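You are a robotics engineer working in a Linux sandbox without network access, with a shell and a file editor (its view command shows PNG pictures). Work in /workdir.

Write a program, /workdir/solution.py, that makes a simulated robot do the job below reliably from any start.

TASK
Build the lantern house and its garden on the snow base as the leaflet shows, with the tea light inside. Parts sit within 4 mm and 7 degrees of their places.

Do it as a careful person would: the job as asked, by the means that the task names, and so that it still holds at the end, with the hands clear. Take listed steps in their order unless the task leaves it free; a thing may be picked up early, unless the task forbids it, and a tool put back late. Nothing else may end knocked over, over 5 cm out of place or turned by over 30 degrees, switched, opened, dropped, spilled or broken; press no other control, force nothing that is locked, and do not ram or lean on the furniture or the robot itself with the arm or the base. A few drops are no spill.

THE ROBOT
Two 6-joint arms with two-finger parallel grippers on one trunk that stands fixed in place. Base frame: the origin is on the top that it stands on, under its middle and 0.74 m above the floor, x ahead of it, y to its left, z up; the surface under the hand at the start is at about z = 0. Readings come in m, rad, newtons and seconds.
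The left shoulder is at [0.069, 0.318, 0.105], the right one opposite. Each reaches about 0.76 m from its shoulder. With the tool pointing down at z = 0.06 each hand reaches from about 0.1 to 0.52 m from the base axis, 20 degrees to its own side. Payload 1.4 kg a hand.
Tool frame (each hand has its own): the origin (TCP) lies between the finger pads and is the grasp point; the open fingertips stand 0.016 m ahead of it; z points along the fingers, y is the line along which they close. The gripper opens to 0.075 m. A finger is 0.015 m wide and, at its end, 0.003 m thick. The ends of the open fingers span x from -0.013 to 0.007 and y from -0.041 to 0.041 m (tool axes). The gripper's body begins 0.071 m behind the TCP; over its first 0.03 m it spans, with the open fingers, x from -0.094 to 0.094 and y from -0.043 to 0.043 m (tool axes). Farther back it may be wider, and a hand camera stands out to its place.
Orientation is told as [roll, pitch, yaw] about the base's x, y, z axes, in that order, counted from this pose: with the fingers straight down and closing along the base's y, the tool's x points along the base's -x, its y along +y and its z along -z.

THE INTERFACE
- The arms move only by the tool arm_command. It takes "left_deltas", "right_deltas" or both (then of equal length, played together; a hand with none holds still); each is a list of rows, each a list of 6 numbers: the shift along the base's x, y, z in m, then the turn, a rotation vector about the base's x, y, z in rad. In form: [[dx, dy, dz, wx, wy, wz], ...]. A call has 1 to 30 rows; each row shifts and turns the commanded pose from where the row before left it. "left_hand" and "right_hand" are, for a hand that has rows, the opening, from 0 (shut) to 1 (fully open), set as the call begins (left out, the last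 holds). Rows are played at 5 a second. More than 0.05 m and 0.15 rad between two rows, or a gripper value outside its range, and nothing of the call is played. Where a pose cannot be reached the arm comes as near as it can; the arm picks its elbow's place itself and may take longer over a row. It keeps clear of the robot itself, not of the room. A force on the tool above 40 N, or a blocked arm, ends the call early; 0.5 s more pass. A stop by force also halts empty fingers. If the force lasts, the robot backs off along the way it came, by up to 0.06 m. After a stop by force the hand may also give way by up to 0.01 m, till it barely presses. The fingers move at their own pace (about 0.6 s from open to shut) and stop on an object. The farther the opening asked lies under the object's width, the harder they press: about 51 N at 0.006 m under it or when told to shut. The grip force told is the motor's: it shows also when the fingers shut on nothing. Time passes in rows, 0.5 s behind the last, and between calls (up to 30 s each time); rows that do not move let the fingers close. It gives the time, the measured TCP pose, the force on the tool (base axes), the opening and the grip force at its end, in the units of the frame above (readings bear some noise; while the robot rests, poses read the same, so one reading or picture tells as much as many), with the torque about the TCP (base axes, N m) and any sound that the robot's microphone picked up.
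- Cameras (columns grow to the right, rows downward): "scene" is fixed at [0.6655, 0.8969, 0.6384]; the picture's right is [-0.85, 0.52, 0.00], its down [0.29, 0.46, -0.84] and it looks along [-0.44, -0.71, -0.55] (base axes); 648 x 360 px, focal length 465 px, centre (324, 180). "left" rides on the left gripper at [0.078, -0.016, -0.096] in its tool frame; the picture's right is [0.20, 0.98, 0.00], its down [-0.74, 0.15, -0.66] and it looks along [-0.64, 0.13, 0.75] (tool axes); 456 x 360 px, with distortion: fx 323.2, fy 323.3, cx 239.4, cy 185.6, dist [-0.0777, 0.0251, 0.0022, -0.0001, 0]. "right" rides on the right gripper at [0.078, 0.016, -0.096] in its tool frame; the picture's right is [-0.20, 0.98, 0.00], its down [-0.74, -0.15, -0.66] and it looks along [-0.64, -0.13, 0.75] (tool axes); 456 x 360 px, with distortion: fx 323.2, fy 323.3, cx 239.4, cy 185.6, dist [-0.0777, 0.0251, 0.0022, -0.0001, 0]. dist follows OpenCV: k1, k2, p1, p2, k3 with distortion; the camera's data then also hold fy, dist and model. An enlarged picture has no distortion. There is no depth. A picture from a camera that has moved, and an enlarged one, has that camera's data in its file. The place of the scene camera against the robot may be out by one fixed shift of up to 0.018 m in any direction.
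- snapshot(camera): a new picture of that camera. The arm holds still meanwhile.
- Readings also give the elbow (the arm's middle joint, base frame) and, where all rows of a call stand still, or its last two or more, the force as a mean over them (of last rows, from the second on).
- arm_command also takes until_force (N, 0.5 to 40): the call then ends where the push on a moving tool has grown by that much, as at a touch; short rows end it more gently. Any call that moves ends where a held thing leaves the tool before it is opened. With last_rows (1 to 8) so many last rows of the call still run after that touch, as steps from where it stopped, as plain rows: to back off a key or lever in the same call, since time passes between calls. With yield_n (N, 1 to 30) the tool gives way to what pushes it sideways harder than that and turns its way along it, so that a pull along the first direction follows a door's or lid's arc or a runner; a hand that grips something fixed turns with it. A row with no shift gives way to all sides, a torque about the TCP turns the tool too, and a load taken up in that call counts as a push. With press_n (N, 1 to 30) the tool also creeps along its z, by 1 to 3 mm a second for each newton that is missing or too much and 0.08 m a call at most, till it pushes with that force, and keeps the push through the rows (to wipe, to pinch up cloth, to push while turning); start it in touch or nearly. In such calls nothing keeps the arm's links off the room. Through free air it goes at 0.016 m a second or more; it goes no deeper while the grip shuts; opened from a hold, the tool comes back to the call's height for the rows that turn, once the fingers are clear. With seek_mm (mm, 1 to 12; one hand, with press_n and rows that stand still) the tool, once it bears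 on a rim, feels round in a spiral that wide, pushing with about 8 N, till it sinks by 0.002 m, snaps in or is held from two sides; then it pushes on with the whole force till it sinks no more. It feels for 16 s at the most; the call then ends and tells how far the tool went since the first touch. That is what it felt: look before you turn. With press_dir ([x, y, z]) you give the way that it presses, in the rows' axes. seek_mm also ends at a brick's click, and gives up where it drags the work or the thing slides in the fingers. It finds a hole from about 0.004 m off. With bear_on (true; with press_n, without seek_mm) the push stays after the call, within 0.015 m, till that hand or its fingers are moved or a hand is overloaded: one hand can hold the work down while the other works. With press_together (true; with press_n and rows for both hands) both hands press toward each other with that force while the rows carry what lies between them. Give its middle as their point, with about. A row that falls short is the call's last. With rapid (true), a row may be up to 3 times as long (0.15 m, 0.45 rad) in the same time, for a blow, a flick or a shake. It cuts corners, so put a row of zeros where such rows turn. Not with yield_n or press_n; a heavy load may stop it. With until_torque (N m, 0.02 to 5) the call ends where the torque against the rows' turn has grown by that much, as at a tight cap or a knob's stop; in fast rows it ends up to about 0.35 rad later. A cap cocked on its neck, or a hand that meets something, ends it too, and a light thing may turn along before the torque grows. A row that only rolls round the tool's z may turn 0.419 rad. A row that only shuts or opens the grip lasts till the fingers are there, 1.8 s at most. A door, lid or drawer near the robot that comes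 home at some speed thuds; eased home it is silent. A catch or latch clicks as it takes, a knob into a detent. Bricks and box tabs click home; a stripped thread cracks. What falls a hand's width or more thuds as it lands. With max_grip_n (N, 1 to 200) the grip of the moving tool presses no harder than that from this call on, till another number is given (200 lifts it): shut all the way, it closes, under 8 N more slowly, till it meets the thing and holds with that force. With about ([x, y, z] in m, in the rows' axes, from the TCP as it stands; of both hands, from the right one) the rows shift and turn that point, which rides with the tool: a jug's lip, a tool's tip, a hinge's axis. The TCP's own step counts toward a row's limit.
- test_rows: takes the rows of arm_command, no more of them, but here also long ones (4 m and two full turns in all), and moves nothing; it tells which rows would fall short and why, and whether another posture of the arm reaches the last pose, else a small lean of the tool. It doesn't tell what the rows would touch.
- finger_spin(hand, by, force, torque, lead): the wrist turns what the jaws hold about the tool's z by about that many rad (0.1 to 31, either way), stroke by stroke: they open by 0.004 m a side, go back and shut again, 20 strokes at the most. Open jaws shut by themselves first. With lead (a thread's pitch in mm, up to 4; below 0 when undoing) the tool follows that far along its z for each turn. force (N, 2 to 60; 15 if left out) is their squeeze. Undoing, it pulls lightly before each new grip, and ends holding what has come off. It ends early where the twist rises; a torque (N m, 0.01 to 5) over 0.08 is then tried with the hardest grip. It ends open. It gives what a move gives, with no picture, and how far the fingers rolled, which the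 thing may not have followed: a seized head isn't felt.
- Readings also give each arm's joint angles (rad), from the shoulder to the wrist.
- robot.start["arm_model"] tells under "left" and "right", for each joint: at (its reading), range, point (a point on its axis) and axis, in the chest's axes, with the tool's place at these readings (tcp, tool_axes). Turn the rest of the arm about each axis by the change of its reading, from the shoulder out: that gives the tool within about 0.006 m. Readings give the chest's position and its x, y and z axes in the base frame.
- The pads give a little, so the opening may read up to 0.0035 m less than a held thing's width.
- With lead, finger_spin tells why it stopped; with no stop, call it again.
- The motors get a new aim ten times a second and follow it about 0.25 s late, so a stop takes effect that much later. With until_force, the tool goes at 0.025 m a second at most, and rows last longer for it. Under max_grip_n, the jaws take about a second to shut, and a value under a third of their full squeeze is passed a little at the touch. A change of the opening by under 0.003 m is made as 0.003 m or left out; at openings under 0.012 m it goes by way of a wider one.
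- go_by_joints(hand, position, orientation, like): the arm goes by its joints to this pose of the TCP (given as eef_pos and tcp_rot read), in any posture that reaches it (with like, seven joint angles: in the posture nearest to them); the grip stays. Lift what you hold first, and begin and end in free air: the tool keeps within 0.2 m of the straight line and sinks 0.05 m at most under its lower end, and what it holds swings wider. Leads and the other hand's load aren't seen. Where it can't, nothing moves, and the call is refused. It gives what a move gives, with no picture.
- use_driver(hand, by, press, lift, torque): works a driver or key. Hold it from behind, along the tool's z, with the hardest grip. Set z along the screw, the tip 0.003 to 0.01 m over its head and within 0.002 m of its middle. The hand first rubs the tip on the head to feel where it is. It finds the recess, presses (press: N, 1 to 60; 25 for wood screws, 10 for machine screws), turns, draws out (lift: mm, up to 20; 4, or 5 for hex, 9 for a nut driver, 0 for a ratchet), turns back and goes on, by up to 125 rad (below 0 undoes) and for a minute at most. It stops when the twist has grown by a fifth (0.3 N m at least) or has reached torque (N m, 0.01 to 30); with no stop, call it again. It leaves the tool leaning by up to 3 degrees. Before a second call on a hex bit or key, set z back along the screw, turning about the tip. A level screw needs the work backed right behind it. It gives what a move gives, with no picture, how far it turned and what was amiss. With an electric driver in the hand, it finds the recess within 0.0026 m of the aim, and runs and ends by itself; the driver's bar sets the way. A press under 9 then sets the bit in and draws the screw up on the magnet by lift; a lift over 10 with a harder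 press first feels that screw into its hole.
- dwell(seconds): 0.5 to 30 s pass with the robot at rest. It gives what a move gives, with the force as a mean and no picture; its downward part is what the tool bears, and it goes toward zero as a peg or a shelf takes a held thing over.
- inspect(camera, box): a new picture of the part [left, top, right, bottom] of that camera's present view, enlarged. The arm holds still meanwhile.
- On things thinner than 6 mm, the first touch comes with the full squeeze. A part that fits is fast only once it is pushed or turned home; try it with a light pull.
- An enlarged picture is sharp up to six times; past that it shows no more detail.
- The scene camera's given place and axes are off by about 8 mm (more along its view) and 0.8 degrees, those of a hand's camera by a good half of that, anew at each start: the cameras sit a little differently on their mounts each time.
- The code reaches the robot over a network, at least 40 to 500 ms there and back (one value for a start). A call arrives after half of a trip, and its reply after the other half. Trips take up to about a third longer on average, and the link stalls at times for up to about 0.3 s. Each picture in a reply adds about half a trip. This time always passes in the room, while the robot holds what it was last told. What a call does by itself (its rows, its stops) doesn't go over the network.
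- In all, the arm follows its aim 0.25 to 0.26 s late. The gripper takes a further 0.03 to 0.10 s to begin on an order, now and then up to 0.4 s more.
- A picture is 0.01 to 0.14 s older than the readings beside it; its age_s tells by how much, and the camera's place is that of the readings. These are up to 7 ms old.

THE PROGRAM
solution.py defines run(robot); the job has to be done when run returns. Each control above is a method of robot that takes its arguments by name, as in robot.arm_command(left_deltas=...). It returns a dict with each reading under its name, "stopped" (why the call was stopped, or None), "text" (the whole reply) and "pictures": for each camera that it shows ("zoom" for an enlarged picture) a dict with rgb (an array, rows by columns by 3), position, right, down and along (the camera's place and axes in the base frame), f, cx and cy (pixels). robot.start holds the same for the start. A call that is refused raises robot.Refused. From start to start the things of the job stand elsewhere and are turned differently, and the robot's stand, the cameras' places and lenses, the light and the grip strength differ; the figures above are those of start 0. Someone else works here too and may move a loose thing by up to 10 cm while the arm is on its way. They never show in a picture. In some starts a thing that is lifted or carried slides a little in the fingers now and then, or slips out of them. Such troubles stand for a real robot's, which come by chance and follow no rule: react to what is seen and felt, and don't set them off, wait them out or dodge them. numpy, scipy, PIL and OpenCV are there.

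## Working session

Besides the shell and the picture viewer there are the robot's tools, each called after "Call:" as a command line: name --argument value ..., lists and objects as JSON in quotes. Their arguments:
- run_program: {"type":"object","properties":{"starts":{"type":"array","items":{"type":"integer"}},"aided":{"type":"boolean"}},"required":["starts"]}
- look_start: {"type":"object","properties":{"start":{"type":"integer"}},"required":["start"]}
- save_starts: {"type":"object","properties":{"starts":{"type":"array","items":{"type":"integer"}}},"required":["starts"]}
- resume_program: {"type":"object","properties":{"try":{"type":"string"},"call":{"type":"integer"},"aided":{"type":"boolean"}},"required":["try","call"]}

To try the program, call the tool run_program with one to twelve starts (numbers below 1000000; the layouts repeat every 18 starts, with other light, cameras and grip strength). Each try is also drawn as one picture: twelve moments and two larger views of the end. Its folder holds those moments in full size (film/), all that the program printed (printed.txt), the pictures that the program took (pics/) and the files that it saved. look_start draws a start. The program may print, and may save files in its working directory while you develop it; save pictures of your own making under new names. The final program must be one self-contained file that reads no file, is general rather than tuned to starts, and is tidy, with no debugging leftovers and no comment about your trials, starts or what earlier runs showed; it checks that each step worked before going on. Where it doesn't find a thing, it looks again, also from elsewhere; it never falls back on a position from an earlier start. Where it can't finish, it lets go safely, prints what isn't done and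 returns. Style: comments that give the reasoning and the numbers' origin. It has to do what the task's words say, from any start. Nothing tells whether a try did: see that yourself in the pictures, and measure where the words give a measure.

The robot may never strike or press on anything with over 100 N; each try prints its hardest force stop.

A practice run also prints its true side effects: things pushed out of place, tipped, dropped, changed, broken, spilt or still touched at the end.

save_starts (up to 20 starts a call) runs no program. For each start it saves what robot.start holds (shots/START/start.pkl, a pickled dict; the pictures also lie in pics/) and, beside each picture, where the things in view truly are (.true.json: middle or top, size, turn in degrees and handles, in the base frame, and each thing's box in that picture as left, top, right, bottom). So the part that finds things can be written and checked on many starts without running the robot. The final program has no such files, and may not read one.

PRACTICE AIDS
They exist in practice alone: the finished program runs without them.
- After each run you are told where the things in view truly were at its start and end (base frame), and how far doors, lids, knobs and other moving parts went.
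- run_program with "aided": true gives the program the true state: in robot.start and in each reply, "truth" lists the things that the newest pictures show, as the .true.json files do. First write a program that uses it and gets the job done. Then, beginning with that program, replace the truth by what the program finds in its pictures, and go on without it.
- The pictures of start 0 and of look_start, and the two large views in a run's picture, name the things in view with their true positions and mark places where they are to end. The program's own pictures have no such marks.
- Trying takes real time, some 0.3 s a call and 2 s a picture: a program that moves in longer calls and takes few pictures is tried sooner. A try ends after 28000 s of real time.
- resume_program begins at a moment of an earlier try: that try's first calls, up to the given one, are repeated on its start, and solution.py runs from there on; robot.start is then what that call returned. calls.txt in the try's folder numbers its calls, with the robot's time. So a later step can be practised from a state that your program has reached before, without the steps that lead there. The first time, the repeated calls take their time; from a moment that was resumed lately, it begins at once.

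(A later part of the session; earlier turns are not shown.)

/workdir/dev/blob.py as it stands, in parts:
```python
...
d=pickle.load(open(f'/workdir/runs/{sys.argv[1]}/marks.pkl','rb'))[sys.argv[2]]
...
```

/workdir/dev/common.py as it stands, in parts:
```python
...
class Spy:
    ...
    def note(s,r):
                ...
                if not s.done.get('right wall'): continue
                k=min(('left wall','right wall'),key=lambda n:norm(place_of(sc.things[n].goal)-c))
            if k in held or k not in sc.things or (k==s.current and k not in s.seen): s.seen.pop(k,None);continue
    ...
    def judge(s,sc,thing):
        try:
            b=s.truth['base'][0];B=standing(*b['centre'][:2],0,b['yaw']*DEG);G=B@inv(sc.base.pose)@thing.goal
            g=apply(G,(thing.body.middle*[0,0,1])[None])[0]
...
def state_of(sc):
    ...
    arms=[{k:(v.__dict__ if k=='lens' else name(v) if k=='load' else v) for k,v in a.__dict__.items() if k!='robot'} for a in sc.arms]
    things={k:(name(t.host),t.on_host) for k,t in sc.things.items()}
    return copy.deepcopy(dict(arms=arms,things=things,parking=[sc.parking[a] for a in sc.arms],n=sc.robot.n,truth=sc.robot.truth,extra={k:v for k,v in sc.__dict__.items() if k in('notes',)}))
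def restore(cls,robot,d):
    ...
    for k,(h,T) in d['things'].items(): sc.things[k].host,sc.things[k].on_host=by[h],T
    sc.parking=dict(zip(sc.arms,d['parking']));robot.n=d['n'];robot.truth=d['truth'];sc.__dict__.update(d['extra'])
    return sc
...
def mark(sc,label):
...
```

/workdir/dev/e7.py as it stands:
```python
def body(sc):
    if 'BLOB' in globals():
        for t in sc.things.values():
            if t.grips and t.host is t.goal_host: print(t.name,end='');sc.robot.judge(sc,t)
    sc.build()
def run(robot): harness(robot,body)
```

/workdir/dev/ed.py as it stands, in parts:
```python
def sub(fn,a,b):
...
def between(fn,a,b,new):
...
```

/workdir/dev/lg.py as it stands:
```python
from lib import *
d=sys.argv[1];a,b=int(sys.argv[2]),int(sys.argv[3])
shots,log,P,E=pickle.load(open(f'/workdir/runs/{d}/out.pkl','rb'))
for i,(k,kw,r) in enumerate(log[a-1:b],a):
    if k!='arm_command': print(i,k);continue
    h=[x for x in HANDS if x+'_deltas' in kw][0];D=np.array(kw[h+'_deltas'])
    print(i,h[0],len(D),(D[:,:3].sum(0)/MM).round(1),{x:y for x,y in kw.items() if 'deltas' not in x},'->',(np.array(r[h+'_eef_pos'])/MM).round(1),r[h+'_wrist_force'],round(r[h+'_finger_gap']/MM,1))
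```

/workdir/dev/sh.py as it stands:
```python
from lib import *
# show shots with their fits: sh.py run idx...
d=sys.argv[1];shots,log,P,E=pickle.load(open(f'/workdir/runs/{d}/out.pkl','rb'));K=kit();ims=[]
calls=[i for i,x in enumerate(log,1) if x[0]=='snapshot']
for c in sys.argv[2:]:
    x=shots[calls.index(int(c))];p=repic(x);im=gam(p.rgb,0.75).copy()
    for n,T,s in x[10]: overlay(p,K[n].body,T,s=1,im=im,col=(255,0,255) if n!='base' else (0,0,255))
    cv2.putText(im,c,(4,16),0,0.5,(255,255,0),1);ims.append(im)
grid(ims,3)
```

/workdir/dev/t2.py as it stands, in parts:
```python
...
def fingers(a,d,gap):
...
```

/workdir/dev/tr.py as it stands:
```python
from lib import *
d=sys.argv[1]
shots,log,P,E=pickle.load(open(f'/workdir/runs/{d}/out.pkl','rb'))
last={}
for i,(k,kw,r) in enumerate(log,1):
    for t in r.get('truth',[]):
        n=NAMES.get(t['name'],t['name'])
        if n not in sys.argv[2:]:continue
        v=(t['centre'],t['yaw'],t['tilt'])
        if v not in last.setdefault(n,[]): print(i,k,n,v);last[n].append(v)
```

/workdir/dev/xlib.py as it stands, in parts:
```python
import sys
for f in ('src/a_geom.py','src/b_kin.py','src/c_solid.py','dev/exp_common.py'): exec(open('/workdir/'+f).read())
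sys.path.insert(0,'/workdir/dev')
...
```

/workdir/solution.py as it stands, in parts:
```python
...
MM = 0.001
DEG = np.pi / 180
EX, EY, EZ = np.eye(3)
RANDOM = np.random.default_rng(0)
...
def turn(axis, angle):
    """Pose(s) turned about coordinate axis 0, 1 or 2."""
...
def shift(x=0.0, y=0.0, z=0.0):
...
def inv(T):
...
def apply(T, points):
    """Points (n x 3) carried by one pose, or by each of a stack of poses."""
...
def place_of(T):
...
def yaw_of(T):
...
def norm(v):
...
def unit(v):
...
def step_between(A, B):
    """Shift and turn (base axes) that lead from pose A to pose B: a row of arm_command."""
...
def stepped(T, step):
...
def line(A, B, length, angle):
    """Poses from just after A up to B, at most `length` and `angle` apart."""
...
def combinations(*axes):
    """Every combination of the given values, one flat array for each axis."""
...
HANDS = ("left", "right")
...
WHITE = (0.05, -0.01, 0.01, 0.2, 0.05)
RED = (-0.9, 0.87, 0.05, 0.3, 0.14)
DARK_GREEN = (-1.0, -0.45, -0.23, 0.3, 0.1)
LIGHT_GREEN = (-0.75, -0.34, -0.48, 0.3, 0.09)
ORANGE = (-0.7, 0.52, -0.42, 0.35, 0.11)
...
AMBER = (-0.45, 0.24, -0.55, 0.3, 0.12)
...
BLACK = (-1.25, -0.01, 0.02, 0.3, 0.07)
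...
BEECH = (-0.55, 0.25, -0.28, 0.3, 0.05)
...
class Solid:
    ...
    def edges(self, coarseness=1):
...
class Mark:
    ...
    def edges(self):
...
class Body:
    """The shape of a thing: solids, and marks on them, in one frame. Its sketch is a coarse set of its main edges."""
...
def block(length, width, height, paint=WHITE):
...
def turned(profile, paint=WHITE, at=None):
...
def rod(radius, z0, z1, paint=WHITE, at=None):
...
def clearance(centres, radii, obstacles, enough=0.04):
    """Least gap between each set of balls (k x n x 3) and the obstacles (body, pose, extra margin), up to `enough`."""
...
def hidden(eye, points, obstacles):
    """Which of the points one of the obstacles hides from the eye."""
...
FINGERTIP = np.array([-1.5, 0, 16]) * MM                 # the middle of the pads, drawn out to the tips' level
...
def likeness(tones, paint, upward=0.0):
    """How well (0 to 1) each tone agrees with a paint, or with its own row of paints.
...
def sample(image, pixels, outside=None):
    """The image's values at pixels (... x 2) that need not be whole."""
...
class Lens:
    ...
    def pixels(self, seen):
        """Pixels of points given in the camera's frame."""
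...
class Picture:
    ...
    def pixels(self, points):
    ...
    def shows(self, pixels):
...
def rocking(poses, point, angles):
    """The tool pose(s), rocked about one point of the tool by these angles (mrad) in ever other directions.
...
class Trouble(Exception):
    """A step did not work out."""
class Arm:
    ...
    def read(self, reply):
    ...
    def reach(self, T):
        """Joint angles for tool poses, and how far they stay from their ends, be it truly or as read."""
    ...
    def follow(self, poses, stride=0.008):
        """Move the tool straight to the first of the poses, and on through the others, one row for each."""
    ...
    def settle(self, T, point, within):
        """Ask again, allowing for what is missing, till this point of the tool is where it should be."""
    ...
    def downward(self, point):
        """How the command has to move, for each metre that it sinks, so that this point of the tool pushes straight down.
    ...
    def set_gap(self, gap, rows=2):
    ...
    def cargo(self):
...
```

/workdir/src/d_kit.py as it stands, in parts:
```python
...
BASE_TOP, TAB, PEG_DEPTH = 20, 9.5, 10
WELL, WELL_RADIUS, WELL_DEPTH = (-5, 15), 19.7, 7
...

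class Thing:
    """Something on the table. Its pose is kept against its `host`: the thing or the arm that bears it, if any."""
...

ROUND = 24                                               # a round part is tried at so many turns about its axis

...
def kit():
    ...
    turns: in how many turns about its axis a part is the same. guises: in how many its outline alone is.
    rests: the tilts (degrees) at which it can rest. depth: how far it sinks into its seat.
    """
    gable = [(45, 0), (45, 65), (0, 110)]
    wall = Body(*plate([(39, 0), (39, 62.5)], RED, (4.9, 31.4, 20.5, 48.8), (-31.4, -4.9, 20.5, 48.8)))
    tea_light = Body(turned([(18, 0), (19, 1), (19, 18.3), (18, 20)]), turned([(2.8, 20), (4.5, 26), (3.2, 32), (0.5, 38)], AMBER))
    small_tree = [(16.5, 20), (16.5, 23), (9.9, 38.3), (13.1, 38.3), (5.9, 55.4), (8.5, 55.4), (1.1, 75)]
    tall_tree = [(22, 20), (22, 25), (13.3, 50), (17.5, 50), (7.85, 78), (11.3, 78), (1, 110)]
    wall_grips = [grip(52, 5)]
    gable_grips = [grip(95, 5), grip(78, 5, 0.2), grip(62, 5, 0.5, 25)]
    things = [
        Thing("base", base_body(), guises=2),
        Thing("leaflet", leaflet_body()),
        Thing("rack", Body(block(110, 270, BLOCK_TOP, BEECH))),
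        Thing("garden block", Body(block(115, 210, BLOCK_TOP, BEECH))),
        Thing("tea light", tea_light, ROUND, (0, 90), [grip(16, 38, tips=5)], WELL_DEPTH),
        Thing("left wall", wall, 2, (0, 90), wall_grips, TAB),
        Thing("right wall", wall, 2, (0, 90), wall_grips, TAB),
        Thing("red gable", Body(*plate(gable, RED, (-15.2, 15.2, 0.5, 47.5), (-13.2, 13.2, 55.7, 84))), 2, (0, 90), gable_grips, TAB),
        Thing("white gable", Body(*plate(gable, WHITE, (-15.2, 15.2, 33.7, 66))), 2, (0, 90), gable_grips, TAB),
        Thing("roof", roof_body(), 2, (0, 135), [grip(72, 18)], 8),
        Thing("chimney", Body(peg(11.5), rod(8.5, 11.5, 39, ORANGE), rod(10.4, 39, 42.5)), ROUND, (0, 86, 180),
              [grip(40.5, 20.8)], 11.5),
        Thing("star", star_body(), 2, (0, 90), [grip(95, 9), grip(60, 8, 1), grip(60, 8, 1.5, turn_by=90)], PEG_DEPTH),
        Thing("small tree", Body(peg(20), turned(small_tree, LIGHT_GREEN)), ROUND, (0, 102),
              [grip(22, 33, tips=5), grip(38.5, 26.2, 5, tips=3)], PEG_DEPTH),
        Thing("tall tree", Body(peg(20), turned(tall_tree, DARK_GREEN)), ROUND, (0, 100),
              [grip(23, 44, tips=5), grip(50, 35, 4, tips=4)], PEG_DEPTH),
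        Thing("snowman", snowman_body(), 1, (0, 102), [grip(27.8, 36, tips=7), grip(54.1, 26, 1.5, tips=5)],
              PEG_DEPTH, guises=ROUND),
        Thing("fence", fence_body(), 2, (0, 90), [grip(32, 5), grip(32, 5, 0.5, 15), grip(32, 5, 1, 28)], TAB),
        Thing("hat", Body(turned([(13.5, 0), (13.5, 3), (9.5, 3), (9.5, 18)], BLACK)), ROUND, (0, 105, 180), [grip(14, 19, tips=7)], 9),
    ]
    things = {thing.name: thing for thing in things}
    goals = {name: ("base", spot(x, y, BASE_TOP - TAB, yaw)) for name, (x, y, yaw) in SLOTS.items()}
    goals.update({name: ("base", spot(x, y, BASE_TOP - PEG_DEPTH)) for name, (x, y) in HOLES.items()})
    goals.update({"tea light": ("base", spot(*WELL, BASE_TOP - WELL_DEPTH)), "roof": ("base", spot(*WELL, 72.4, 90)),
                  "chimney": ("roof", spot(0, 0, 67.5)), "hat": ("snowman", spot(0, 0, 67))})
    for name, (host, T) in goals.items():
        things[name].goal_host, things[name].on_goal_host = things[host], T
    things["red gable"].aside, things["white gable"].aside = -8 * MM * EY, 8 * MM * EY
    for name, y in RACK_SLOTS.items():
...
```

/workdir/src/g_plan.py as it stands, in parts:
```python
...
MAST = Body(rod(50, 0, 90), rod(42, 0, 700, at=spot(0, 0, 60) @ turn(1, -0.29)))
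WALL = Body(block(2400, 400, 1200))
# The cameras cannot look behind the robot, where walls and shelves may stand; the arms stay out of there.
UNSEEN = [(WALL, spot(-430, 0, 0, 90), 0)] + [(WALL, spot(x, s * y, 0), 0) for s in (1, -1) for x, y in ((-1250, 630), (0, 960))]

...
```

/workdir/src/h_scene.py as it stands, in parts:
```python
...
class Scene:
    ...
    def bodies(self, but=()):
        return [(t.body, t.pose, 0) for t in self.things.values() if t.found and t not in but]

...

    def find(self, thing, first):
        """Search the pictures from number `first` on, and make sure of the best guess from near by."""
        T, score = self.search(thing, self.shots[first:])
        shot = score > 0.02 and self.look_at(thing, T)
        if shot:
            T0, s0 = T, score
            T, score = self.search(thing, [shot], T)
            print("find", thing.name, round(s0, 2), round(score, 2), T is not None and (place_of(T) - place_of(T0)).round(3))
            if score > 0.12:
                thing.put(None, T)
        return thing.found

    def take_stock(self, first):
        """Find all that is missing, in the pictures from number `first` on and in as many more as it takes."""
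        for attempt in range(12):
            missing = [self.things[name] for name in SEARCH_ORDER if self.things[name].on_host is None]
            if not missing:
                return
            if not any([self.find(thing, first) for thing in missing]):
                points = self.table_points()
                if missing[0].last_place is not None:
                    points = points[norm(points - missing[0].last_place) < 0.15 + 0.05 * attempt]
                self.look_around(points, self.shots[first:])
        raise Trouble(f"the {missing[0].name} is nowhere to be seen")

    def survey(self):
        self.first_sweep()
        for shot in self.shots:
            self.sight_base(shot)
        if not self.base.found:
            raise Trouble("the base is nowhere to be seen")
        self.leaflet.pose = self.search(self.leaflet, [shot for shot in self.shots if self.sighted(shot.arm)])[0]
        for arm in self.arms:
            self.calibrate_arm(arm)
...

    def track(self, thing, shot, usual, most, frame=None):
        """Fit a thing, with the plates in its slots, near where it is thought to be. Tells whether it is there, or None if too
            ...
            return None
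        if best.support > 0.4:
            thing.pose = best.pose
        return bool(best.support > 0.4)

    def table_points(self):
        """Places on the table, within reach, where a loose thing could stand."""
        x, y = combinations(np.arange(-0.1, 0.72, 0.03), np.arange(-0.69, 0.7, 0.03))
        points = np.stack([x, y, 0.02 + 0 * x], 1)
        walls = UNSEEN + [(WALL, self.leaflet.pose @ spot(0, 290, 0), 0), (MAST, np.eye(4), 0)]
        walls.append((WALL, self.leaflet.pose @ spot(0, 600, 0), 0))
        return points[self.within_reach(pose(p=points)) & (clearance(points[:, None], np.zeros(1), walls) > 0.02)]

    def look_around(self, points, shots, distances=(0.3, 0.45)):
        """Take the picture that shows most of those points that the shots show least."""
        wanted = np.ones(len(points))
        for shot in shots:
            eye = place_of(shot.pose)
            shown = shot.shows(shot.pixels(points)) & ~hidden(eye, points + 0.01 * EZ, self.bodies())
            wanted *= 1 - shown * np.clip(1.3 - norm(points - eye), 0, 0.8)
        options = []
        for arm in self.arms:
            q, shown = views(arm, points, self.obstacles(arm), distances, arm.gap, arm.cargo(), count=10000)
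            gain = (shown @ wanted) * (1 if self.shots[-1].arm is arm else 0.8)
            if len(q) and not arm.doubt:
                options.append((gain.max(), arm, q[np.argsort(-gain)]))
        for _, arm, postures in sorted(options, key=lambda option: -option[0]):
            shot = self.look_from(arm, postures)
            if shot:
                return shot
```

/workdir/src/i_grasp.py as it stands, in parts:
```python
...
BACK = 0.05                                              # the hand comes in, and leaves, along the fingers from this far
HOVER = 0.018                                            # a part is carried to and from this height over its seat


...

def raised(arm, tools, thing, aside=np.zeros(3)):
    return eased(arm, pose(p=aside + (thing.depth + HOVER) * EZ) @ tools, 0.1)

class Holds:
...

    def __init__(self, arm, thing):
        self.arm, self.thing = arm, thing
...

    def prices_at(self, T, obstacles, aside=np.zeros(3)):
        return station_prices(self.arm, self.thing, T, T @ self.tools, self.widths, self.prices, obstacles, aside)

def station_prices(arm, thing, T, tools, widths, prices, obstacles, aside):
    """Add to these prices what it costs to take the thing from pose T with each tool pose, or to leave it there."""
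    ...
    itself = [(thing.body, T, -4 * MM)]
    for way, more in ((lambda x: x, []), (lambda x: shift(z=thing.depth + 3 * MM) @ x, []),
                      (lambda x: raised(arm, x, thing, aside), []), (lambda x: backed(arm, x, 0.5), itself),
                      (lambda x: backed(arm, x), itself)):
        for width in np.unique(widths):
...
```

```bash
cd /workdir/dev; cp -r ../src /tmp/src_v26; python - <<'E'
from ed import *
between('d_kit.py','class Thing:','ROUND = 24','''class Seat:
    """A place for a part on a host (None for the table). A tab or peg sinks into it by `depth`; with none, the part is
    only laid there. It comes down off the place by `aside` (the host's axes), clear of its neighbours."""

    def __init__(self, host, on_host, depth=0, aside=(0, 0, 0)):
        self.host, self.on_host, self.depth, self.own_aside = host, on_host, depth * MM, np.array(aside) * MM

    @property
    def pose(self):
        return self.on_host if self.host is None else self.host.pose @ self.on_host

    @property
    def aside(self):
        return self.pose[:3, :3] @ self.own_aside


class Thing:
    """Something on the table. Its pose is kept against its `host`: the thing or the arm that bears it, if any."""

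    def __init__(self, name, body, turns=1, rests=(0,), grips=(), guises=None):
        self.name, self.body, self.grips = name, body, grips
        self.printed = name == "leaflet" or name in SLOTS
        self.turns, self.guises = (turn(2, np.arange(n) * 2 * np.pi / n) for n in (turns, guises or turns))
        self.has_face = len(self.turns) < len(self.guises)
        self.rests = np.array([shift(z=-apply(T, body.edges[:, 0])[:, 2].min()) @ T for T in turn(0, np.array(rests) * DEG)])
        self.host, self.on_host, self.lost = None, None, False
        self.home, self.spares, self.target = None, [], None   # its seat in the leaflet, others that fit it, the next one

    @property
    def pose(self):
        return self.on_host if self.host is None else self.host.pose @ self.on_host

    @pose.setter
    def pose(self, T):
        self.on_host = T if self.host is None else inv(self.host.pose) @ T

    @property
    def root(self):
        return self.host.root if isinstance(self.host, Thing) else self

    @property
    def placed(self):
        """Whether it has a pose at all, be it only the one where it was last seen."""
        return self.root.on_host is not None

    @property
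    def found(self):
        return self.placed and not self.root.lost

    @property
    def at_home(self):
        return self.host is self.home.host and norm(self.miss(self.home)[:3]) < 0.01

    def put(self, host, T):
        self.host, self.lost = host, False
        self.pose = T

    def lose(self):
        self.put(None, self.pose)
        self.lost = True

    def miss(self, seat):
        """The step from the thing's place on the seat to where its middle is, for the best of its like turns."""
        middle = shift(z=self.body.middle[2])
        steps = step_between(np.eye(4), inv(seat.pose @ self.turns @ middle) @ self.pose @ middle)
        return steps[norm(steps[:, 3:]).argmin()] * [1, 1, 1, 1, 1, len(self.turns) < ROUND]


''')
between('d_kit.py','    rests: the tilts',None,'''    rests: the tilts (degrees) at which it can rest.
    """
    gable = [(45, 0), (45, 65), (0, 110)]
    wall = Body(*plate([(39, 0), (39, 62.5)], RED, (4.9, 31.4, 20.5, 48.8), (-31.4, -4.9, 20.5, 48.8)))
    tea_light = Body(turned([(18, 0), (19, 1), (19, 18.3), (18, 20)]), turned([(2.8, 20), (4.5, 26), (3.2, 32), (0.5, 38)], AMBER))
    small_tree = [(16.5, 20), (16.5, 23), (9.9, 38.3), (13.1, 38.3), (5.9, 55.4), (8.5, 55.4), (1.1, 75)]
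    tall_tree = [(22, 20), (22, 25), (13.3, 50), (17.5, 50), (7.85, 78), (11.3, 78), (1, 110)]
    wall_grips = [grip(52, 5)]
    gable_grips = [grip(95, 5), grip(78, 5, 0.2), grip(62, 5, 0.5, 25)]
    things = [
        Thing("base", base_body(), guises=2),
        Thing("leaflet", leaflet_body()),
        Thing("rack", Body(block(110, 270, BLOCK_TOP, BEECH))),
        Thing("garden block", Body(block(115, 210, BLOCK_TOP, BEECH))),
        Thing("tea light", tea_light, ROUND, (0, 90), [grip(16, 38, tips=5)]),
        Thing("left wall", wall, 2, (0, 90), wall_grips),
        Thing("right wall", wall, 2, (0, 90), wall_grips),
        Thing("red gable", Body(*plate(gable, RED, (-15.2, 15.2, 0.5, 47.5), (-13.2, 13.2, 55.7, 84))), 2, (0, 90), gable_grips),
        Thing("white gable", Body(*plate(gable, WHITE, (-15.2, 15.2, 33.7, 66))), 2, (0, 90), gable_grips),
        Thing("roof", roof_body(), 2, (0, 135), [grip(72, 18)]),
        Thing("chimney", Body(peg(11.5), rod(8.5, 11.5, 39, ORANGE), rod(10.4, 39, 42.5)), ROUND, (0, 86, 180), [grip(40.5, 20.8)]),
        # A tree is held by its widest rim. Higher up, the fingertips may wedge on the cone below and press it down.
        Thing("tall tree", Body(peg(20), turned(tall_tree, DARK_GREEN)), ROUND, (0, 100),
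              [grip(23, 44, tips=5), grip(50, 35, 5, tips=4)]),
        Thing("small tree", Body(peg(20), turned(small_tree, LIGHT_GREEN)), ROUND, (0, 102),
              [grip(22, 33, tips=5), grip(38.5, 26.2, 6, tips=3)]),
        Thing("star", star_body(), 2, (0, 90), [grip(95, 9), grip(60, 8, 1), grip(60, 8, 1.5, turn_by=90)]),
        Thing("snowman", snowman_body(), 1, (0, 102), [grip(27.8, 36, tips=7), grip(54.1, 26, 1.5, tips=5)], guises=ROUND),
        Thing("fence", fence_body(), 2, (0, 90), [grip(32, 5), grip(32, 5, 0.5, 15), grip(32, 5, 1, 28)]),
        Thing("hat", Body(turned([(13.5, 0), (13.5, 3), (9.5, 3), (9.5, 18)], BLACK)), ROUND, (0, 105, 180), [grip(14, 19, tips=7)]),
    ]
    things = {thing.name: thing for thing in things}
    base, holes = things["base"], []
    for name, (x, y, yaw) in SLOTS.items():
        thing, outward = things[name], {"red gable": -8, "white gable": 8}.get(name, 0)
        thing.home = Seat(base, spot(x, y, BASE_TOP - TAB, yaw), TAB, (0, outward, 0))
        thing.host, thing.on_host = things["rack"], spot(0, RACK_SLOTS[name], BLOCK_TOP - TAB)
        thing.spares = [Seat(thing.host, thing.on_host, TAB)]
    for name, (x, y) in HOLES.items():
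        things[name].home = Seat(base, spot(x, y, BASE_TOP - PEG_DEPTH), PEG_DEPTH)
        holes.append(things[name].home)
    for name in (*HOLES, "chimney"):
        things[name].spares = [Seat(base, hole.on_host, PEG_DEPTH) for hole in holes]
    things["tea light"].home = Seat(base, spot(*WELL, BASE_TOP - WELL_DEPTH), WELL_DEPTH)
    things["roof"].home = Seat(base, spot(*WELL, 72.4, 90))
    things["chimney"].home = Seat(things["roof"], spot(0, 0, 67.5), 11.5)
    things["hat"].home = Seat(things["snowman"], spot(0, 0, 67), 9)
    things["star"].host, things["star"].on_host = things["garden block"], spot(*STAR_HOLE, BLOCK_TOP - PEG_DEPTH)
    return things
''')
sub('i_grasp.py','''HOVER = 0.018                                            # a part is carried to and from this height over its seat
''','''LIFT, HOVER = 0.013, 0.028                               # over its seat, a part is clear of it; and it is carried
''')
sub('i_grasp.py','''def raised(arm, tools, thing, aside=np.zeros(3)):
    return eased(arm, pose(p=aside + (thing.depth + HOVER) * EZ) @ tools, 0.1)''','''def raised(arm, tools, aside=np.zeros(3)):
    return eased(arm, pose(p=aside + HOVER * EZ) @ tools, 0.1)''')
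sub('i_grasp.py','''    for way, more in ((lambda x: x, []), (lambda x: shift(z=thing.depth + 3 * MM) @ x, []),
                      (lambda x: raised(arm, x, thing, aside), []), (lambda x: backed(arm, x, 0.5), itself),
                      (lambda x: backed(arm, x), itself)):''','''    for way, more in ((lambda x: x, []), (lambda x: shift(z=LIFT) @ x, []), (lambda x: raised(arm, x, aside), []),
                      (lambda x: backed(arm, x, 0.5), itself), (lambda x: backed(arm, x), itself)):''')
sub('h_scene.py','''        return [(t.body, t.pose, 0) for t in self.things.values() if t.found and t not in but]''','''        return [(t.body, t.pose, 0) for t in self.things.values() if t.placed and t not in but]''')
between('h_scene.py','    def find(self, thing, first):','    def survey','''    def find(self, thing, first):
        """Search the pictures from number `first` on, and make sure of the best guess from near by."""
        T, score = self.search(thing, self.shots[first:])
        shot = score > 0.02 and self.look_at(thing, T)
        if shot:
            T0, s0 = T, score
            T, score = self.search(thing, [shot], T)
            print("find", thing.name, round(s0, 2), round(score, 2), T is not None and (place_of(T) - place_of(T0)).round(3))
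            if score > 0.12:
                thing.put(None, T)
        return thing.found

    def missing(self):
        return [thing for thing in map(self.things.get, SEARCH_ORDER) if thing.root is thing and not thing.found]

    def take_stock(self, first):
        """Find all that is missing, in the pictures from number `first` on and in as many more as it takes."""
        for thing in self.missing():
            shot = thing.placed and self.look_at(thing, thing.pose)
            if shot and self.track(thing, shot, [3, 3, 1.5, 0.3, 0.3, 1], [12, 12, 2, 0.5, 0.5, 8], least=0.6):
                thing.lost = False
        for attempt in range(16):
            missing = self.missing()
            if not missing:
                return
            if not any([self.find(thing, first) for thing in missing]):
                points = self.table_points()
                if missing[0].placed:
                    points = points[norm((points - place_of(missing[0].pose))[:, :2]) < 0.15 + 0.05 * attempt]
                self.look_around(points, self.shots[first:])
        raise Trouble(f"the {missing[0].name} is nowhere to be seen")

''')
sub('h_scene.py','def track(self, thing, shot, usual, most, frame=None):','def track(self, thing, shot, usual, most, frame=None, least=0.4):')
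sub('h_scene.py','''        if best.support > 0.4:
            thing.pose = best.pose
        return bool(best.support > 0.4)''','''        if best.support > least:
            thing.pose = best.pose
        return bool(best.support > least)''')
between('h_scene.py','    def table_points(self):',None,'''    def table_points(self):
        """Places on the table, within reach, where a loose thing could stand. The leaflet's stand begins at its foot."""
        x, y = combinations(np.arange(-0.1, 0.72, 0.03), np.arange(-0.69, 0.7, 0.03))
        points = np.stack([x, y, 0.02 + 0 * x], 1)
        taken = UNSEEN + [(WALL, self.leaflet.pose @ spot(0, y, 0), 0) for y in (290, 600)] + [(MAST, np.eye(4), 0)]
        taken += [(STAND, self.leaflet.pose, 0)] + [(FOOT, foot_pose(hand), 0) for hand in HANDS]
        return points[self.within_reach(pose(p=points)) & (clearance(points[:, None], np.zeros(1), taken) > 0.01)]

    def look_around(self, points, shots, distances=(0.3, 0.45)):
        """Take the picture that shows most of those points that the shots show least.

        A point that proved to be hidden is wanted less too, as it may be hidden from everywhere."""
        wanted = np.ones(len(points))
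        for shot in shots:
            eye = place_of(shot.pose)
            covered = hidden(eye, points + 0.01 * EZ, self.bodies() + [(MAST, np.eye(4), 0)])
            wanted *= 1 - shot.shows(shot.pixels(points)) * np.clip(1.8 - 2.4 * norm(points - eye), 0, 0.9) * (1 - 0.4 * covered)
        options = []
        for arm in self.arms:
            q, shown = views(arm, points, self.obstacles(arm), distances, arm.gap, arm.cargo(), count=10000)
            gain = (shown @ wanted) * (1 if self.shots[-1].arm is arm else 0.8)
            if len(q) and not arm.doubt:
                options.append((gain.max(), arm, q[np.argsort(-gain)]))
        for _, arm, postures in sorted(options, key=lambda option: -option[0]):
            shot = self.look_from(arm, postures)
            if shot:
                return shot
''')
sub('g_plan.py','''WALL = Body(block(2400, 400, 1200))
''','''WALL = Body(block(2400, 400, 1200))
STAND = Body(block(420, 190, 50))
''')
open('/workdir/src/j_job.py','w').write('''

# ---------------------------------------------------------------- seating a part

# A chamfer of 1.2 mm leads a tab or peg in, and the hand lands to about 0.7 mm. A picture tells a seat's place as well
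# as that across the line of sight, but worse along it. So a part is dabbed onto its seat, each time where the mouth is
# now likeliest to be, till it sinks; the height at which a dab is stopped tells what the picture could not.
LEAD_IN, ACROSS_SIGHT, ALONG_SIGHT, TOUCH = 1.2 * MM, 0.7 * MM, 2 * MM, 0.6 * MM
DAB_HEIGHT, DAB_DEPTH = 4 * MM, 5.5 * MM                 # the arm gives 2 mm a newton, so a dab that misses presses with 2 N
LEVEL = np.array([1, 1, 0])


class Seating:
    """Brings an arm's load onto its target. Places are those of the load's foot, counted from the middle of the seat's mouth."""

    def __init__(self, job, arm, guise):
        self.job, self.arm, self.thing, self.seat, self.guise = job, arm, arm.load, arm.load.target, guise
        self.bottom = -self.seat.depth * EZ

    def tool(self, foot):
        return self.seat.pose @ pose(p=foot - self.bottom) @ self.guise @ inv(self.thing.on_host)

    def foot(self):
        return place_of(inv(self.seat.pose) @ self.thing.pose) + self.bottom

    def sight(self, first=False):
        self.job.sight_seat(self.thing, self.job.look(self.arm), first)

    def approach(self):
        """Go over the seat, and again if the picture from there shows it elsewhere."""
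        for attempt in range(3):
            above = raised(self.arm, self.tool(self.bottom), self.seat.aside)
            if attempt and norm(place_of(above) - place_of(self.arm.pose)) < 8 * MM:
                break
            self.job.travel(self.arm, self.arm.reach(above)[0], rest=2)
            self.sight(first=not attempt)

    def poise(self, place):
        self.arm.follow([self.tool(place + DAB_HEIGHT * EZ)], 0.004)
        self.arm.settle(self.tool(place + DAB_HEIGHT * EZ), place_of(self.thing.on_host), 1.2 * MM)
        self.sight()

    def lower(self, place, heights, angles, firm=0):
        """Rock the part through these heights over the place. It is expected to bear from the height `firm` down."""
        pivot, presses = place_of(self.thing.on_host), np.clip(firm - heights, 0, DAB_DEPTH)[:, None]
        sideways = self.arm.downward(pivot) @ self.seat.pose[:3, :3] * LEVEL
        self.arm.follow(rocking(self.tool(place + heights[:, None] * EZ + presses * sideways), pivot, angles), 0.004)

    def dab(self, aim, depth):
        """Touch down at the aim, and have the next landing make up for half of this one's error."""
        self.lower(aim, np.r_[[DAB_HEIGHT] * 4, np.linspace(DAB_HEIGHT, -depth, 7), [-depth] * 5],
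                   [14, 11, 8, 4, 0, 0, 0, 0, 12, 14, 14, 12, 9, 5, 0, 0])
        print("   dab", (aim / MM).round(1), (self.foot() / MM).round(1), self.arm.force)
        return self.foot()

    def correct(self, aim, landed, share):
        self.arm.trim[:3] += share * self.seat.pose[:3, :3] @ ((aim - landed) * LEVEL)

    def lay(self):
        """Nothing guides a part that is only laid down, and the roof could slide along its ridge: it has to land right."""
        aim = np.zeros(3)
        for _ in range(5):
            self.poise(aim)
            landed = self.dab(aim, 0.7 * DAB_DEPTH)
            if landed[2] < -0.5 * DAB_DEPTH:
                aim = aim + landed[2] * EZ
            elif abs(landed[0]) < 1.2 * MM or self.seat.host is None:
                return True
            else:
                self.correct(aim, landed, 0.7)

    def insert(self):
        depth, wobbly = self.seat.depth, self.seat.host.host is not None
        sight = unit(place_of(inv(self.seat.pose) @ self.arm.pose @ self.arm.mount) + self.bottom)
        mouths = RANDOM.standard_t(4, (3000, 4)) @ np.vstack([ACROSS_SIGHT * np.eye(3), ALONG_SIGHT * sight])
        nearness = np.exp(-(cdist(mouths[:500, :2], mouths[:, :2]) / LEAD_IN) ** 2)
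        odds, first_place = np.ones(len(mouths)), None
        for count in range(18):
            aim = np.r_[mouths[(nearness @ odds).argmax(), :2], np.average(mouths[:, 2], weights=odds)]
            if wobbly or count % 6 == 0:
                self.poise(aim)
                first_place = place_of(self.seat.pose) if first_place is None else first_place
            landed, pressed = self.dab(aim, DAB_DEPTH), DAB_DEPTH
            while pressed < depth + 2 * MM and self.foot()[2] < aim[2] - pressed + 0.55 * DAB_DEPTH:
                pressed += DAB_DEPTH
                self.lower(aim if wobbly else np.r_[landed[:2], aim[2]], -np.minimum(pressed - np.r_[3.6, 1.8, [0] * 6] * MM, depth + 4 * MM),
                           [10, 12, 14, 12, 9, 5, 0, 0], -depth)
                print("     on", (self.foot() / MM).round(1), self.arm.force)
            sunk = self.foot()[2] < aim[2] - 0.6 * depth
            if sunk:
                self.sight()
                print("   home", ((self.foot() - aim - self.bottom) / MM).round(1), self.arm.force)
                sunk = norm(self.foot() - aim - self.bottom) < 3.5 * MM
            drift = (place_of(self.seat.pose) - first_place) @ self.seat.pose[:3, :3] * LEVEL
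            if wobbly and norm(drift) > 1.5 * MM:          # the part has dragged its host along: drag it back
                print("     back", (drift / MM).round(1))
                self.lower(self.foot() - drift, np.full(6, -3 * MM), [10, 12, 9, 5, 0, 0])
            if sunk:
                return True
            if self.foot()[2] < aim[2] - DAB_DEPTH:
                self.arm.follow([self.tool(np.r_[self.foot()[:2], aim[2] + DAB_HEIGHT])], 0.003)
            odds *= 1 - 0.8 * np.exp(-(norm(mouths[:, :2] - landed[:2]) / LEAD_IN) ** 4)
            odds *= (1 + ((mouths[:, 2] - landed[2] - 0.3 * MM) / TOUCH) ** 2) ** (-2 / (1 + count))
            self.correct(aim, landed, 0.5)


# ---------------------------------------------------------------- building

FRONT = -EY
RELAY = 6                                                # the price of setting a part down on the way and taking it anew


class Job(Scene):
    def free_spares(self, thing):
        others = np.array([place_of(t.pose) for t in self.things.values() if t.placed and t.grips and t is not thing])
        return [seat for seat in thing.spares if norm(others - place_of(seat.pose)).min() > 0.015]

    def plan(self, thing, arms):
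        """The cheapest arm and hold (tool pose in the thing, width) that serve both to take the thing and to seat it.

        Where that is dear, a spare seat may become the thing's target: from there either arm can take it anew."""
        holds = {arm: Holds(arm, thing, self.obstacles(arm, [thing])) for arm in self.arms}
        taking = {arm: holds[arm].prices_at(thing.pose) for arm in arms}
        options = [(taking[arm] + holds[arm].leaving(thing.home), arm, thing.home) for arm in arms]
        if min(prices.min() for prices, _, _ in options) > 2 * RELAY and not thing.has_face:
            for seat in self.free_spares(thing):
                onward = min((each.leaving(seat) + each.leaving(thing.home)).min() for each in holds.values())
                options += [(taking[arm] + holds[arm].leaving(seat) + RELAY + onward, arm, seat) for arm in arms]
        prices, arm, thing.target = min(options, key=lambda option: option[0].min())
        if not np.isfinite(prices.min()):
            raise Trouble(f"no hold on the {thing.name}")
        k = np.unravel_index(prices.argmin(), prices.shape)
        print("  plan", arm.hand, round(prices[k], 1), k[0] // len(LEANS), round(LEANS[k[0] % len(LEANS)] / DEG), "RELAY" * (thing.target is not thing.home))
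        return arm, holds[arm].tools[k], holds[arm].widths[k[0]]

    def sight_host(self, host, shot, frame=None):
        """Make sure of something that lies flat on the table and bears others."""
        if self.track(host, shot, [3, 3, 1.5, 0.3, 0.3, 0.7], [10, 10, 2, 0.4, 0.4, 4], frame) is False:
            host.lose()
            raise Trouble(f"the {host.name} is not where it was")

    def sight(self, thing, shot, again=False):
        """Make sure of a thing that is to be taken."""
        if not shot:
            raise Trouble(f"there is no view of the {thing.name}")
        if thing.host and not again:
            self.sight_host(thing.root, shot)
        usual = [1.5, 1.5, 1, 0.5, 0.5, 1] if again else [3, 3, 1.5, 0.7, 0.7, 3]
        if not self.track(thing, shot, usual, [6, 6, 2, 4, 4, 10]):
            thing.lose()
            raise Trouble(f"the {thing.name} is not where it was")

    def sight_face(self, thing):
        """Find which way the snowman looks, from his likeliest front. A turn that hides his face scores nothing, and
        one that expects it where it is not scores less."""
        turns, scores = turn(2, np.arange(360) * DEG), np.zeros(360)
        for _ in range(4):
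            shot = self.look_at(thing, thing.pose, side=FRONT)
            self.sight(thing, shot)
            points = apply(thing.pose @ turns, FACE).reshape(-1, 3)
            plain = [(Body(*thing.body.solids[:-1]), thing.pose, 0), *self.bodies([thing])]
            shown = shot.shows(shot.pixels(points)) & ~hidden(place_of(shot.pose), points, plain)
            like = likeness(sample(shot.tones, shot.pixels(points)).reshape(360, -1, 3), FACE_PAINTS)
            scores += ((like - 0.25) * shown.reshape(360, -1)).sum(1)
            best = sum(np.roll(scores, k) for k in range(-3, 4)).argmax()
            thing.pose, scores = thing.pose @ turns[best], np.roll(scores, -best)
            print("   face", best, round(yaw_of(thing.pose) / DEG), scores[0].round(1))
            if scores[0] > 2:
                break
        return shot

    def take(self, thing):
        if thing.has_face and not thing.at_home:
            self.sight_face(thing)
        arm, hold, width = self.plan(thing, self.arms)
        self.sight(thing, self.look_at(thing, thing.pose, [arm], arm.reach(backed(arm, thing.pose @ hold))[0]))
        for _ in range(3):
            arm, hold, width = self.plan(thing, [arm])
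            arm.set_gap(width + SPARE, 1)
            planned = thing.pose @ hold
            self.travel(arm, arm.reach(backed(arm, planned))[0], rest=2)
            self.sight(thing, self.look(arm), again=True)
            tool = thing.pose @ hold
            if norm(place_of(tool) - place_of(planned)) < 5 * MM:
                break
        else:
            raise Trouble(f"the {thing.name} does not stay put")
        try:
            arm.follow([backed(arm, tool, share) for share in (1, 0.8, 0.6, 0.45, 0.3, 0.2, 0.1, 0.05)], 0.004)
            arm.settle(tool, FINGERTIP, 1.3 * MM)
            off = step_between(np.eye(4), inv(tool) @ arm.pose)
            arm.set_gap(0, 4)
            print("  grip", (off * np.repeat([1 / MM, 1 / DEG], 3)).round(1), "gap", round(arm.gap / MM, 1), width / MM)
            if not arm.holds(width):
                raise Trouble(f"the fingers missed the {thing.name}")
        except Trouble:
            self.let_go(arm, width)
            raise
        if thing.host is None:
            thing.spares = [seat for seat in thing.spares if seat.host] + [Seat(None, thing.pose)]
        thing.host, thing.on_host = arm, inv(hold @ stepped(np.eye(4), off * [1, 0, 1, 0, 1, 0]))
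        arm.load, arm.load_width = thing, width
        self.lift(arm, tool)

    def lift(self, arm, tool):
        clear = shift(z=LIFT) @ tool
        arm.follow([clear, *line(clear, raised(arm, tool), 0.008, 0.04)], 0.004)

    def let_go(self, arm, width):
        """Stop pushing, open the fingers where they are, and draw them back."""
        tool = arm.pose
        arm.follow([tool] * 2, 0.004)
        arm.set_gap(width + SPARE, 3)
        arm.load = None
        arm.follow([backed(arm, tool, share) for share in (0.1, 0.2, 0.3, 0.45, 0.6, 0.8, 1, 1)])

    def sight_seat(self, thing, shot, first=False):
        """See where the thing's target is and, if it is held, how it sits in the fingers."""
        host = thing.target.host
        if host:
            self.sight_host(host.root, shot, pose(p=place_of(thing.target.pose)))
        if host and host.host:
            self.track(host, shot, [1.5, 1.5, 1, 0.5, 0.5, 0.5], [3, 3, 2, 3, 3, 2])
        if thing.host is shot.arm:
            usual = [1.5, 0.5, 1.5, 1.5, 0.6, 0.5] if first else [0.4, 0.3, 0.4, 0.3, 0.3, 0.3]
            if self.track(thing, shot, usual, [4, 1, 4, 2, 7, 2], shot.arm.pose) is False:
                self.track(thing, shot, [4, 1, 4, 2, 12, 2], [9, 1, 9, 2, 25, 2], shot.arm.pose)

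    def best_guise(self, arm, seat):
        """The turn in which the arm's load is best left on the seat, or None if the arm cannot leave it there."""
        thing = arm.load
        options = thing.guises if seat.host else thing.guises[:1]
        lenient = [(body, T, margin - 3 * MM) for body, T, margin in self.obstacles(arm)]
        prices = station_prices(arm, thing, seat.pose, (seat.pose @ options @ inv(thing.on_host))[None],
                                np.array([arm.load_width]), turning_price(options) * thing.has_face, lenient, seat.aside)[0]
        return options[prices.argmin()] if np.isfinite(prices.min()) else None

    def set_down(self, arm, seats):
        """Leave the arm's load on the first of these seats that it can reach as it is held."""
        thing = arm.load
        for thing.target in seats:
            guise = self.best_guise(arm, thing.target)
            if guise is not None:
                break
        else:
            raise Trouble(f"the {thing.name} cannot be set down as it is held")
        seating = Seating(self, arm, guise)
        seating.approach()
        mark(self, "over " + thing.name)
        try:
            if not (seating.insert() if thing.target.depth else seating.lay()):
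                raise Trouble(f"the {thing.name} does not go into its place")
        except Trouble:
            self.lift(arm, arm.pose)
            raise
        self.let_go(arm, arm.load_width)
        thing.put(thing.target.host, thing.target.pose @ guise)

    def sits(self, thing, shot):
        """Whether the picture shows the thing on its target, with a margin against the 4 mm and 7 degrees allowed."""
        self.sight_seat(thing, shot)
        seen = self.track(thing, shot, [1, 1, 1, 1, 1, 1], [3, 3, 4, 4, 4, 5])
        miss = thing.miss(thing.target)
        print("   sits", seen, (miss * np.repeat([1 / MM, 1 / DEG], 3)).round(1))
        if seen and norm(miss[:3]) < 3 * MM and norm(miss[3:]) < 5 * DEG:
            thing.on_host = thing.target.on_host             # the seat has less play than the picture has error
            return True

    def install(self, thing):
        failures = 0
        for _ in range(9):
            try:
                self.take_stock(len(self.shots) - 1)
                if thing.host not in self.arms:
                    self.take(thing)
                arm = thing.host
                spares = self.free_spares(thing)
                self.set_down(arm, [thing.target] + spares if failures < 2 else spares + [thing.target])
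                failures = 0
                seated = self.sits(thing, self.sight_face(thing) if thing.has_face else self.look(arm))
                if not seated and not thing.has_face:
                    shot = self.look_at(thing, thing.pose)
                    seated = shot and self.sits(thing, shot)
                if seated and thing.at_home:
                    return
            except Trouble as trouble:
                print(f"{trouble}; trying again")
                failures = (failures + 1) * (thing.host in self.arms)
                for arm in self.arms:
                    if arm.load and not arm.holds(arm.load_width):
                        arm.load.lose()
                        arm.load = None
        raise Trouble(f"the {thing.name} is not in its place")

    def build(self):
        if not self.base.found:
            self.survey()
        for thing in self.things.values():
            if thing.grips and not thing.at_home:
                mark(self, thing.name)
                self.install(thing)
                self.robot.judge(self, thing)
        for arm in self.arms:
            self.park(arm)
''')
between('i_grasp.py','    def __init__(self, arm, thing):','        frames,','''    def __init__(self, arm, thing, obstacles):
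        self.arm, self.thing, self.obstacles, self.known = arm, thing, obstacles, {}
''')
between('i_grasp.py','    def prices_at(self','def station_prices','''    def prices_at(self, T, aside=np.zeros(3)):
        return station_prices(self.arm, self.thing, T, T @ self.tools, self.widths, self.prices, self.obstacles, aside)

    def leaving(self, seat):
        """The price of leaving the thing on the seat with each hold, in the best of its turns."""
        if seat not in self.known:
            guises = self.thing.guises if seat.host else self.thing.guises[:1]
            prices, turning = self.prices_at(seat.pose, seat.aside), turning_price(guises) * self.thing.has_face
            self.known[seat] = np.min([np.roll(prices, k, 1) + price for k, price in enumerate(turning)], 0)
        return self.known[seat]


''')
s=open('common.py').read()
s=s.replace("sc.things[n].goal)","sc.things[n].home.pose)").replace("@thing.goal","@thing.home.pose")
s=s.replace("things={k:(name(t.host),t.on_host) for k,t in sc.things.items()}","things={k:(name(t.host),t.on_host) for k,t in sc.things.items()};targets={k:([t.home]+t.spares).index(t.target) for k,t in sc.things.items() if t.target in [t.home]+t.spares[:4] and t.target and t.target.host}")
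s=s.replace("dict(arms=arms,things=things,","dict(arms=arms,things=things,targets=targets,")
s=s.replace("    sc.parking=dict(","    for k,t in sc.things.items(): t.target=([t.home]+t.spares)[d.get('targets',{}).get(k,0)]\n    sc.parking=dict(")
open('common.py','w').write(s)
s=open('e7.py').read().replace("t.host is t.goal_host","t.at_home");open('e7.py','w').write(s)
E
cd /workdir; python dev/blob.py 026_start1 'small tree'; dev/build.sh dev/common.py /tmp/blob.py dev/e7.py; python -m pyflakes solution.py 2>/dev/null | head
```

```text
call 283
2002 solution.py
```

Call:
resume_program --try "026_start1" --call 283 --aided true

```text
start 1: the program ran to its end; ended at 899 s after 20 calls; force stops 0; side effects: none; picture: runs/027_start1/film.png
truly, at the start (base frame, m): snow base middle [0.281, -0.147, 0.01], turned -85.0 degrees; battery tea light middle [0.246, -0.409, 0.019], turned 32.0 degrees; red door gable middle [0.338, 0.096, 0.066], turned -90.0 degrees; white back gable middle [0.393, 0.097, 0.066], turned -90.0 degrees; side wall middle [0.228, 0.096, 0.043], turned -90.0 degrees; side wall middle [0.283, 0.096, 0.043], turned -90.0 degrees; picket fence middle [0.173, 0.095, 0.029], turned -90.0 degrees; grey roof middle [0.455, -0.2, 0.04], turned 87.0 degrees; orange chimney middle [0.102, -0.104, 0.021], turned -180.0 degrees; tall fir tree middle [0.471, -0.489, 0.055], turned -111.0 degrees; small fir tree middle [0.2, -0.343, 0.038], turned 96.0 degrees; wooden snowman middle [0.292, -0.555, 0.038], turned -66.0 degrees; star post middle [0.422, -0.41, 0.063], turned -84.0 degrees; black top hat middle [0.188, -0.495, 0.009], turned 141.0 degrees; wall block middle [0.288, 0.096, 0.008], turned -90.0 degrees;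 garden block middle [0.419, -0.376, 0.008], turned -84.0 degrees
truly, at the end (base frame, m): snow base middle [0.281, -0.147, 0.01], turned -85.0 degrees; red door gable middle [0.252, -0.144, 0.07], turned -85.0 degrees; side wall middle [0.292, -0.098, 0.047], turned -175.0 degrees; picket fence middle [0.174, 0.095, 0.029], turned -90.0 degrees; grey roof middle [0.292, -0.141, 0.113], turned 95.0 degrees; orange chimney middle [0.292, -0.141, 0.162], turned 153.0 degrees; tall fir tree middle [0.436, -0.568, 0.016], turned 51.0 degrees; small fir tree middle [0.2, -0.343, 0.038], turned 96.0 degrees; wooden snowman middle [0.292, -0.555, 0.038], turned -66.0 degrees; star post middle [0.254, -0.05, 0.067], turned 95.0 degrees; garden block middle [0.419, -0.376, 0.008], turned -84.0 degrees
tea light  TRUE [ 0. -1.  0.] foot 0.013 tilt 0 yaw -177 base [0.281, -0.147] -85.0
left wall  TRUE [-0.  0.  1.] foot 0.011 tilt 0 yaw 180 base [0.281, -0.147] -85.0
right wall  TRUE [-0. -0.  1.] foot 0.011 tilt 0 yaw 180 base [0.281, -0.147] -85.0
red gable  TRUE [-1. -2. -0.] foot 0.011 tilt 1 yaw 0 base [0.281, -0.147] -85.0
white gable  TRUE [-1.  1. -0.] foot 0.011 tilt 0 yaw 0 base [0.281, -0.147] -85.0
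roof  TRUE [-0. -4.  1.] foot 0.073 tilt 0 yaw 90 base [0.281, -0.147] -85.0
chimney  TRUE [-1. -1.  0.] foot 0.141 tilt 0 yaw 148 base [0.281, -0.147] -85.0
star  TRUE [-1. -0.  1.] foot 0.01 tilt 1 yaw -180 base [0.281, -0.147] -85.0
# mark tall tree 283
  plan right 1.9 0 5 
   track tall tree  0.92 162 [-1.6  2.8 -2.1] [ 0.2  0.1 -0.1]
  plan right 1.8 0 5 
   track tall tree  0.78 132 [-0.3  1.7 -0.1] [ 0.1  0.2 -0. ]
  grip [ 4.8 -4.2 -9.9  1.5  1.1  0.2] gap 34.8 44.0
the fingers missed the tall tree; trying again
  plan right 1.8 0 5 
   track tall tree  0.0 0 [0.2 1.5 0.3] [-0.1  0.   0. ]
the tall tree is not where it was; trying again
   track tall tree  0.0 0 [-2.3  0.3 -0.4] [-0. -0.  0.]
find tall tree 0.27 0.29 [ 0.001 -0.002  0.   ]
no hold on the tall tree; trying again
no hold on the tall tree; trying again
no hold on the tall tree; trying again
no hold on the tall tree; trying again
no hold on the tall tree; trying again
no hold on the tall tree; trying again
no hold on the tall tree; trying again
TROUBLE the tall tree is not in its place
cpu 33 calls 303 pics 5
```

```bash
cd /workdir; python dev/lg.py 027_start1 284 296; python dev/tr.py 027_start1 'tall tree'; python dev/sh.py 027_start1 $(python - <<'E'
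import pickle
shots,log,P,E=pickle.load(open('/workdir/runs/027_start1/out.pkl','rb'))
print(*[i for i,x in enumerate(log,1) if x[0]=='snapshot'])
E
)
```

```text
284 r 20 [ 199.8 -418.7  -10.5] {} -> [ 450.5 -490.4  147.9] [-1.2, -0.6, -0.1] 21.5
285 snapshot
286 r 1 [0. 0. 0.] {'right_hand': 0.7466666666666666} -> [ 450.3 -490.9  148. ] [0.9, -0.3, -0.2] 56.6
287 r 8 [ 20.4   2.  -65.2] {} -> [ 471.2 -490.2   83.8] [-0.1, -0.1, -0.3] 56.6
288 snapshot
289 r 8 [ -1.2  -2.4 -47. ] {} -> [ 473.9 -493.1   44.6] [0.7, 0.4, 5.3] 56.6
290 r 8 [-0.1 -0.2 -2.5] {} -> [ 472.6 -497.4   44.3] [0.2, -0.3, 3.6] 56.6
291 r 9 [-2.2  3.6 -8.1] {} -> [ 472.  -496.    43.9] [-1.3, 1.1, 4.2] 56.6
292 r 9 [-1.9  2.6 -7.8] {} -> [ 473.6 -496.3   43.3] [-1.1, 0.0, 7.7] 56.6
293 r 9 [-2.9  2.8 -7.3] {} -> [ 472.2 -497.3   43. ] [0.6, 0.0, 10.7] 56.6
294 r 4 [0. 0. 0.] {'right_hand': 0.0} -> [ 471.  -499.9   48. ] [1.1, 0.1, 11.9] 34.8
295 r 4 [-0.4 -4.1  8. ] {} -> [ 471.  -499.7   48.3] [-2.3, 0.1, 8.5] 34.8
296 r 3 [0. 0. 0.] {'right_hand': 0.7466666666666666} -> [ 466.9 -492.5   30.6] [0.2, 0.8, 1.3] 55.5
284 arm_command tall tree ([0.471, -0.489, 0.055], -111.0, 0)
289 arm_command tall tree ([0.472, -0.49, 0.055], -112.0, 1)
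290 arm_command tall tree ([0.471, -0.492, 0.055], -112.0, 3)
291 arm_command tall tree ([0.471, -0.492, 0.055], -111.0, 2)
292 arm_command tall tree ([0.471, -0.492, 0.055], -111.0, 3)
293 arm_command tall tree ([0.471, -0.493, 0.055], -112.0, 3)
294 arm_command tall tree ([0.472, -0.502, 0.054], -117.0, 14)
295 arm_command tall tree ([0.472, -0.502, 0.054], -117.0, 13)
296 arm_command tall tree ([0.436, -0.568, 0.016], 51.0, 100)
```

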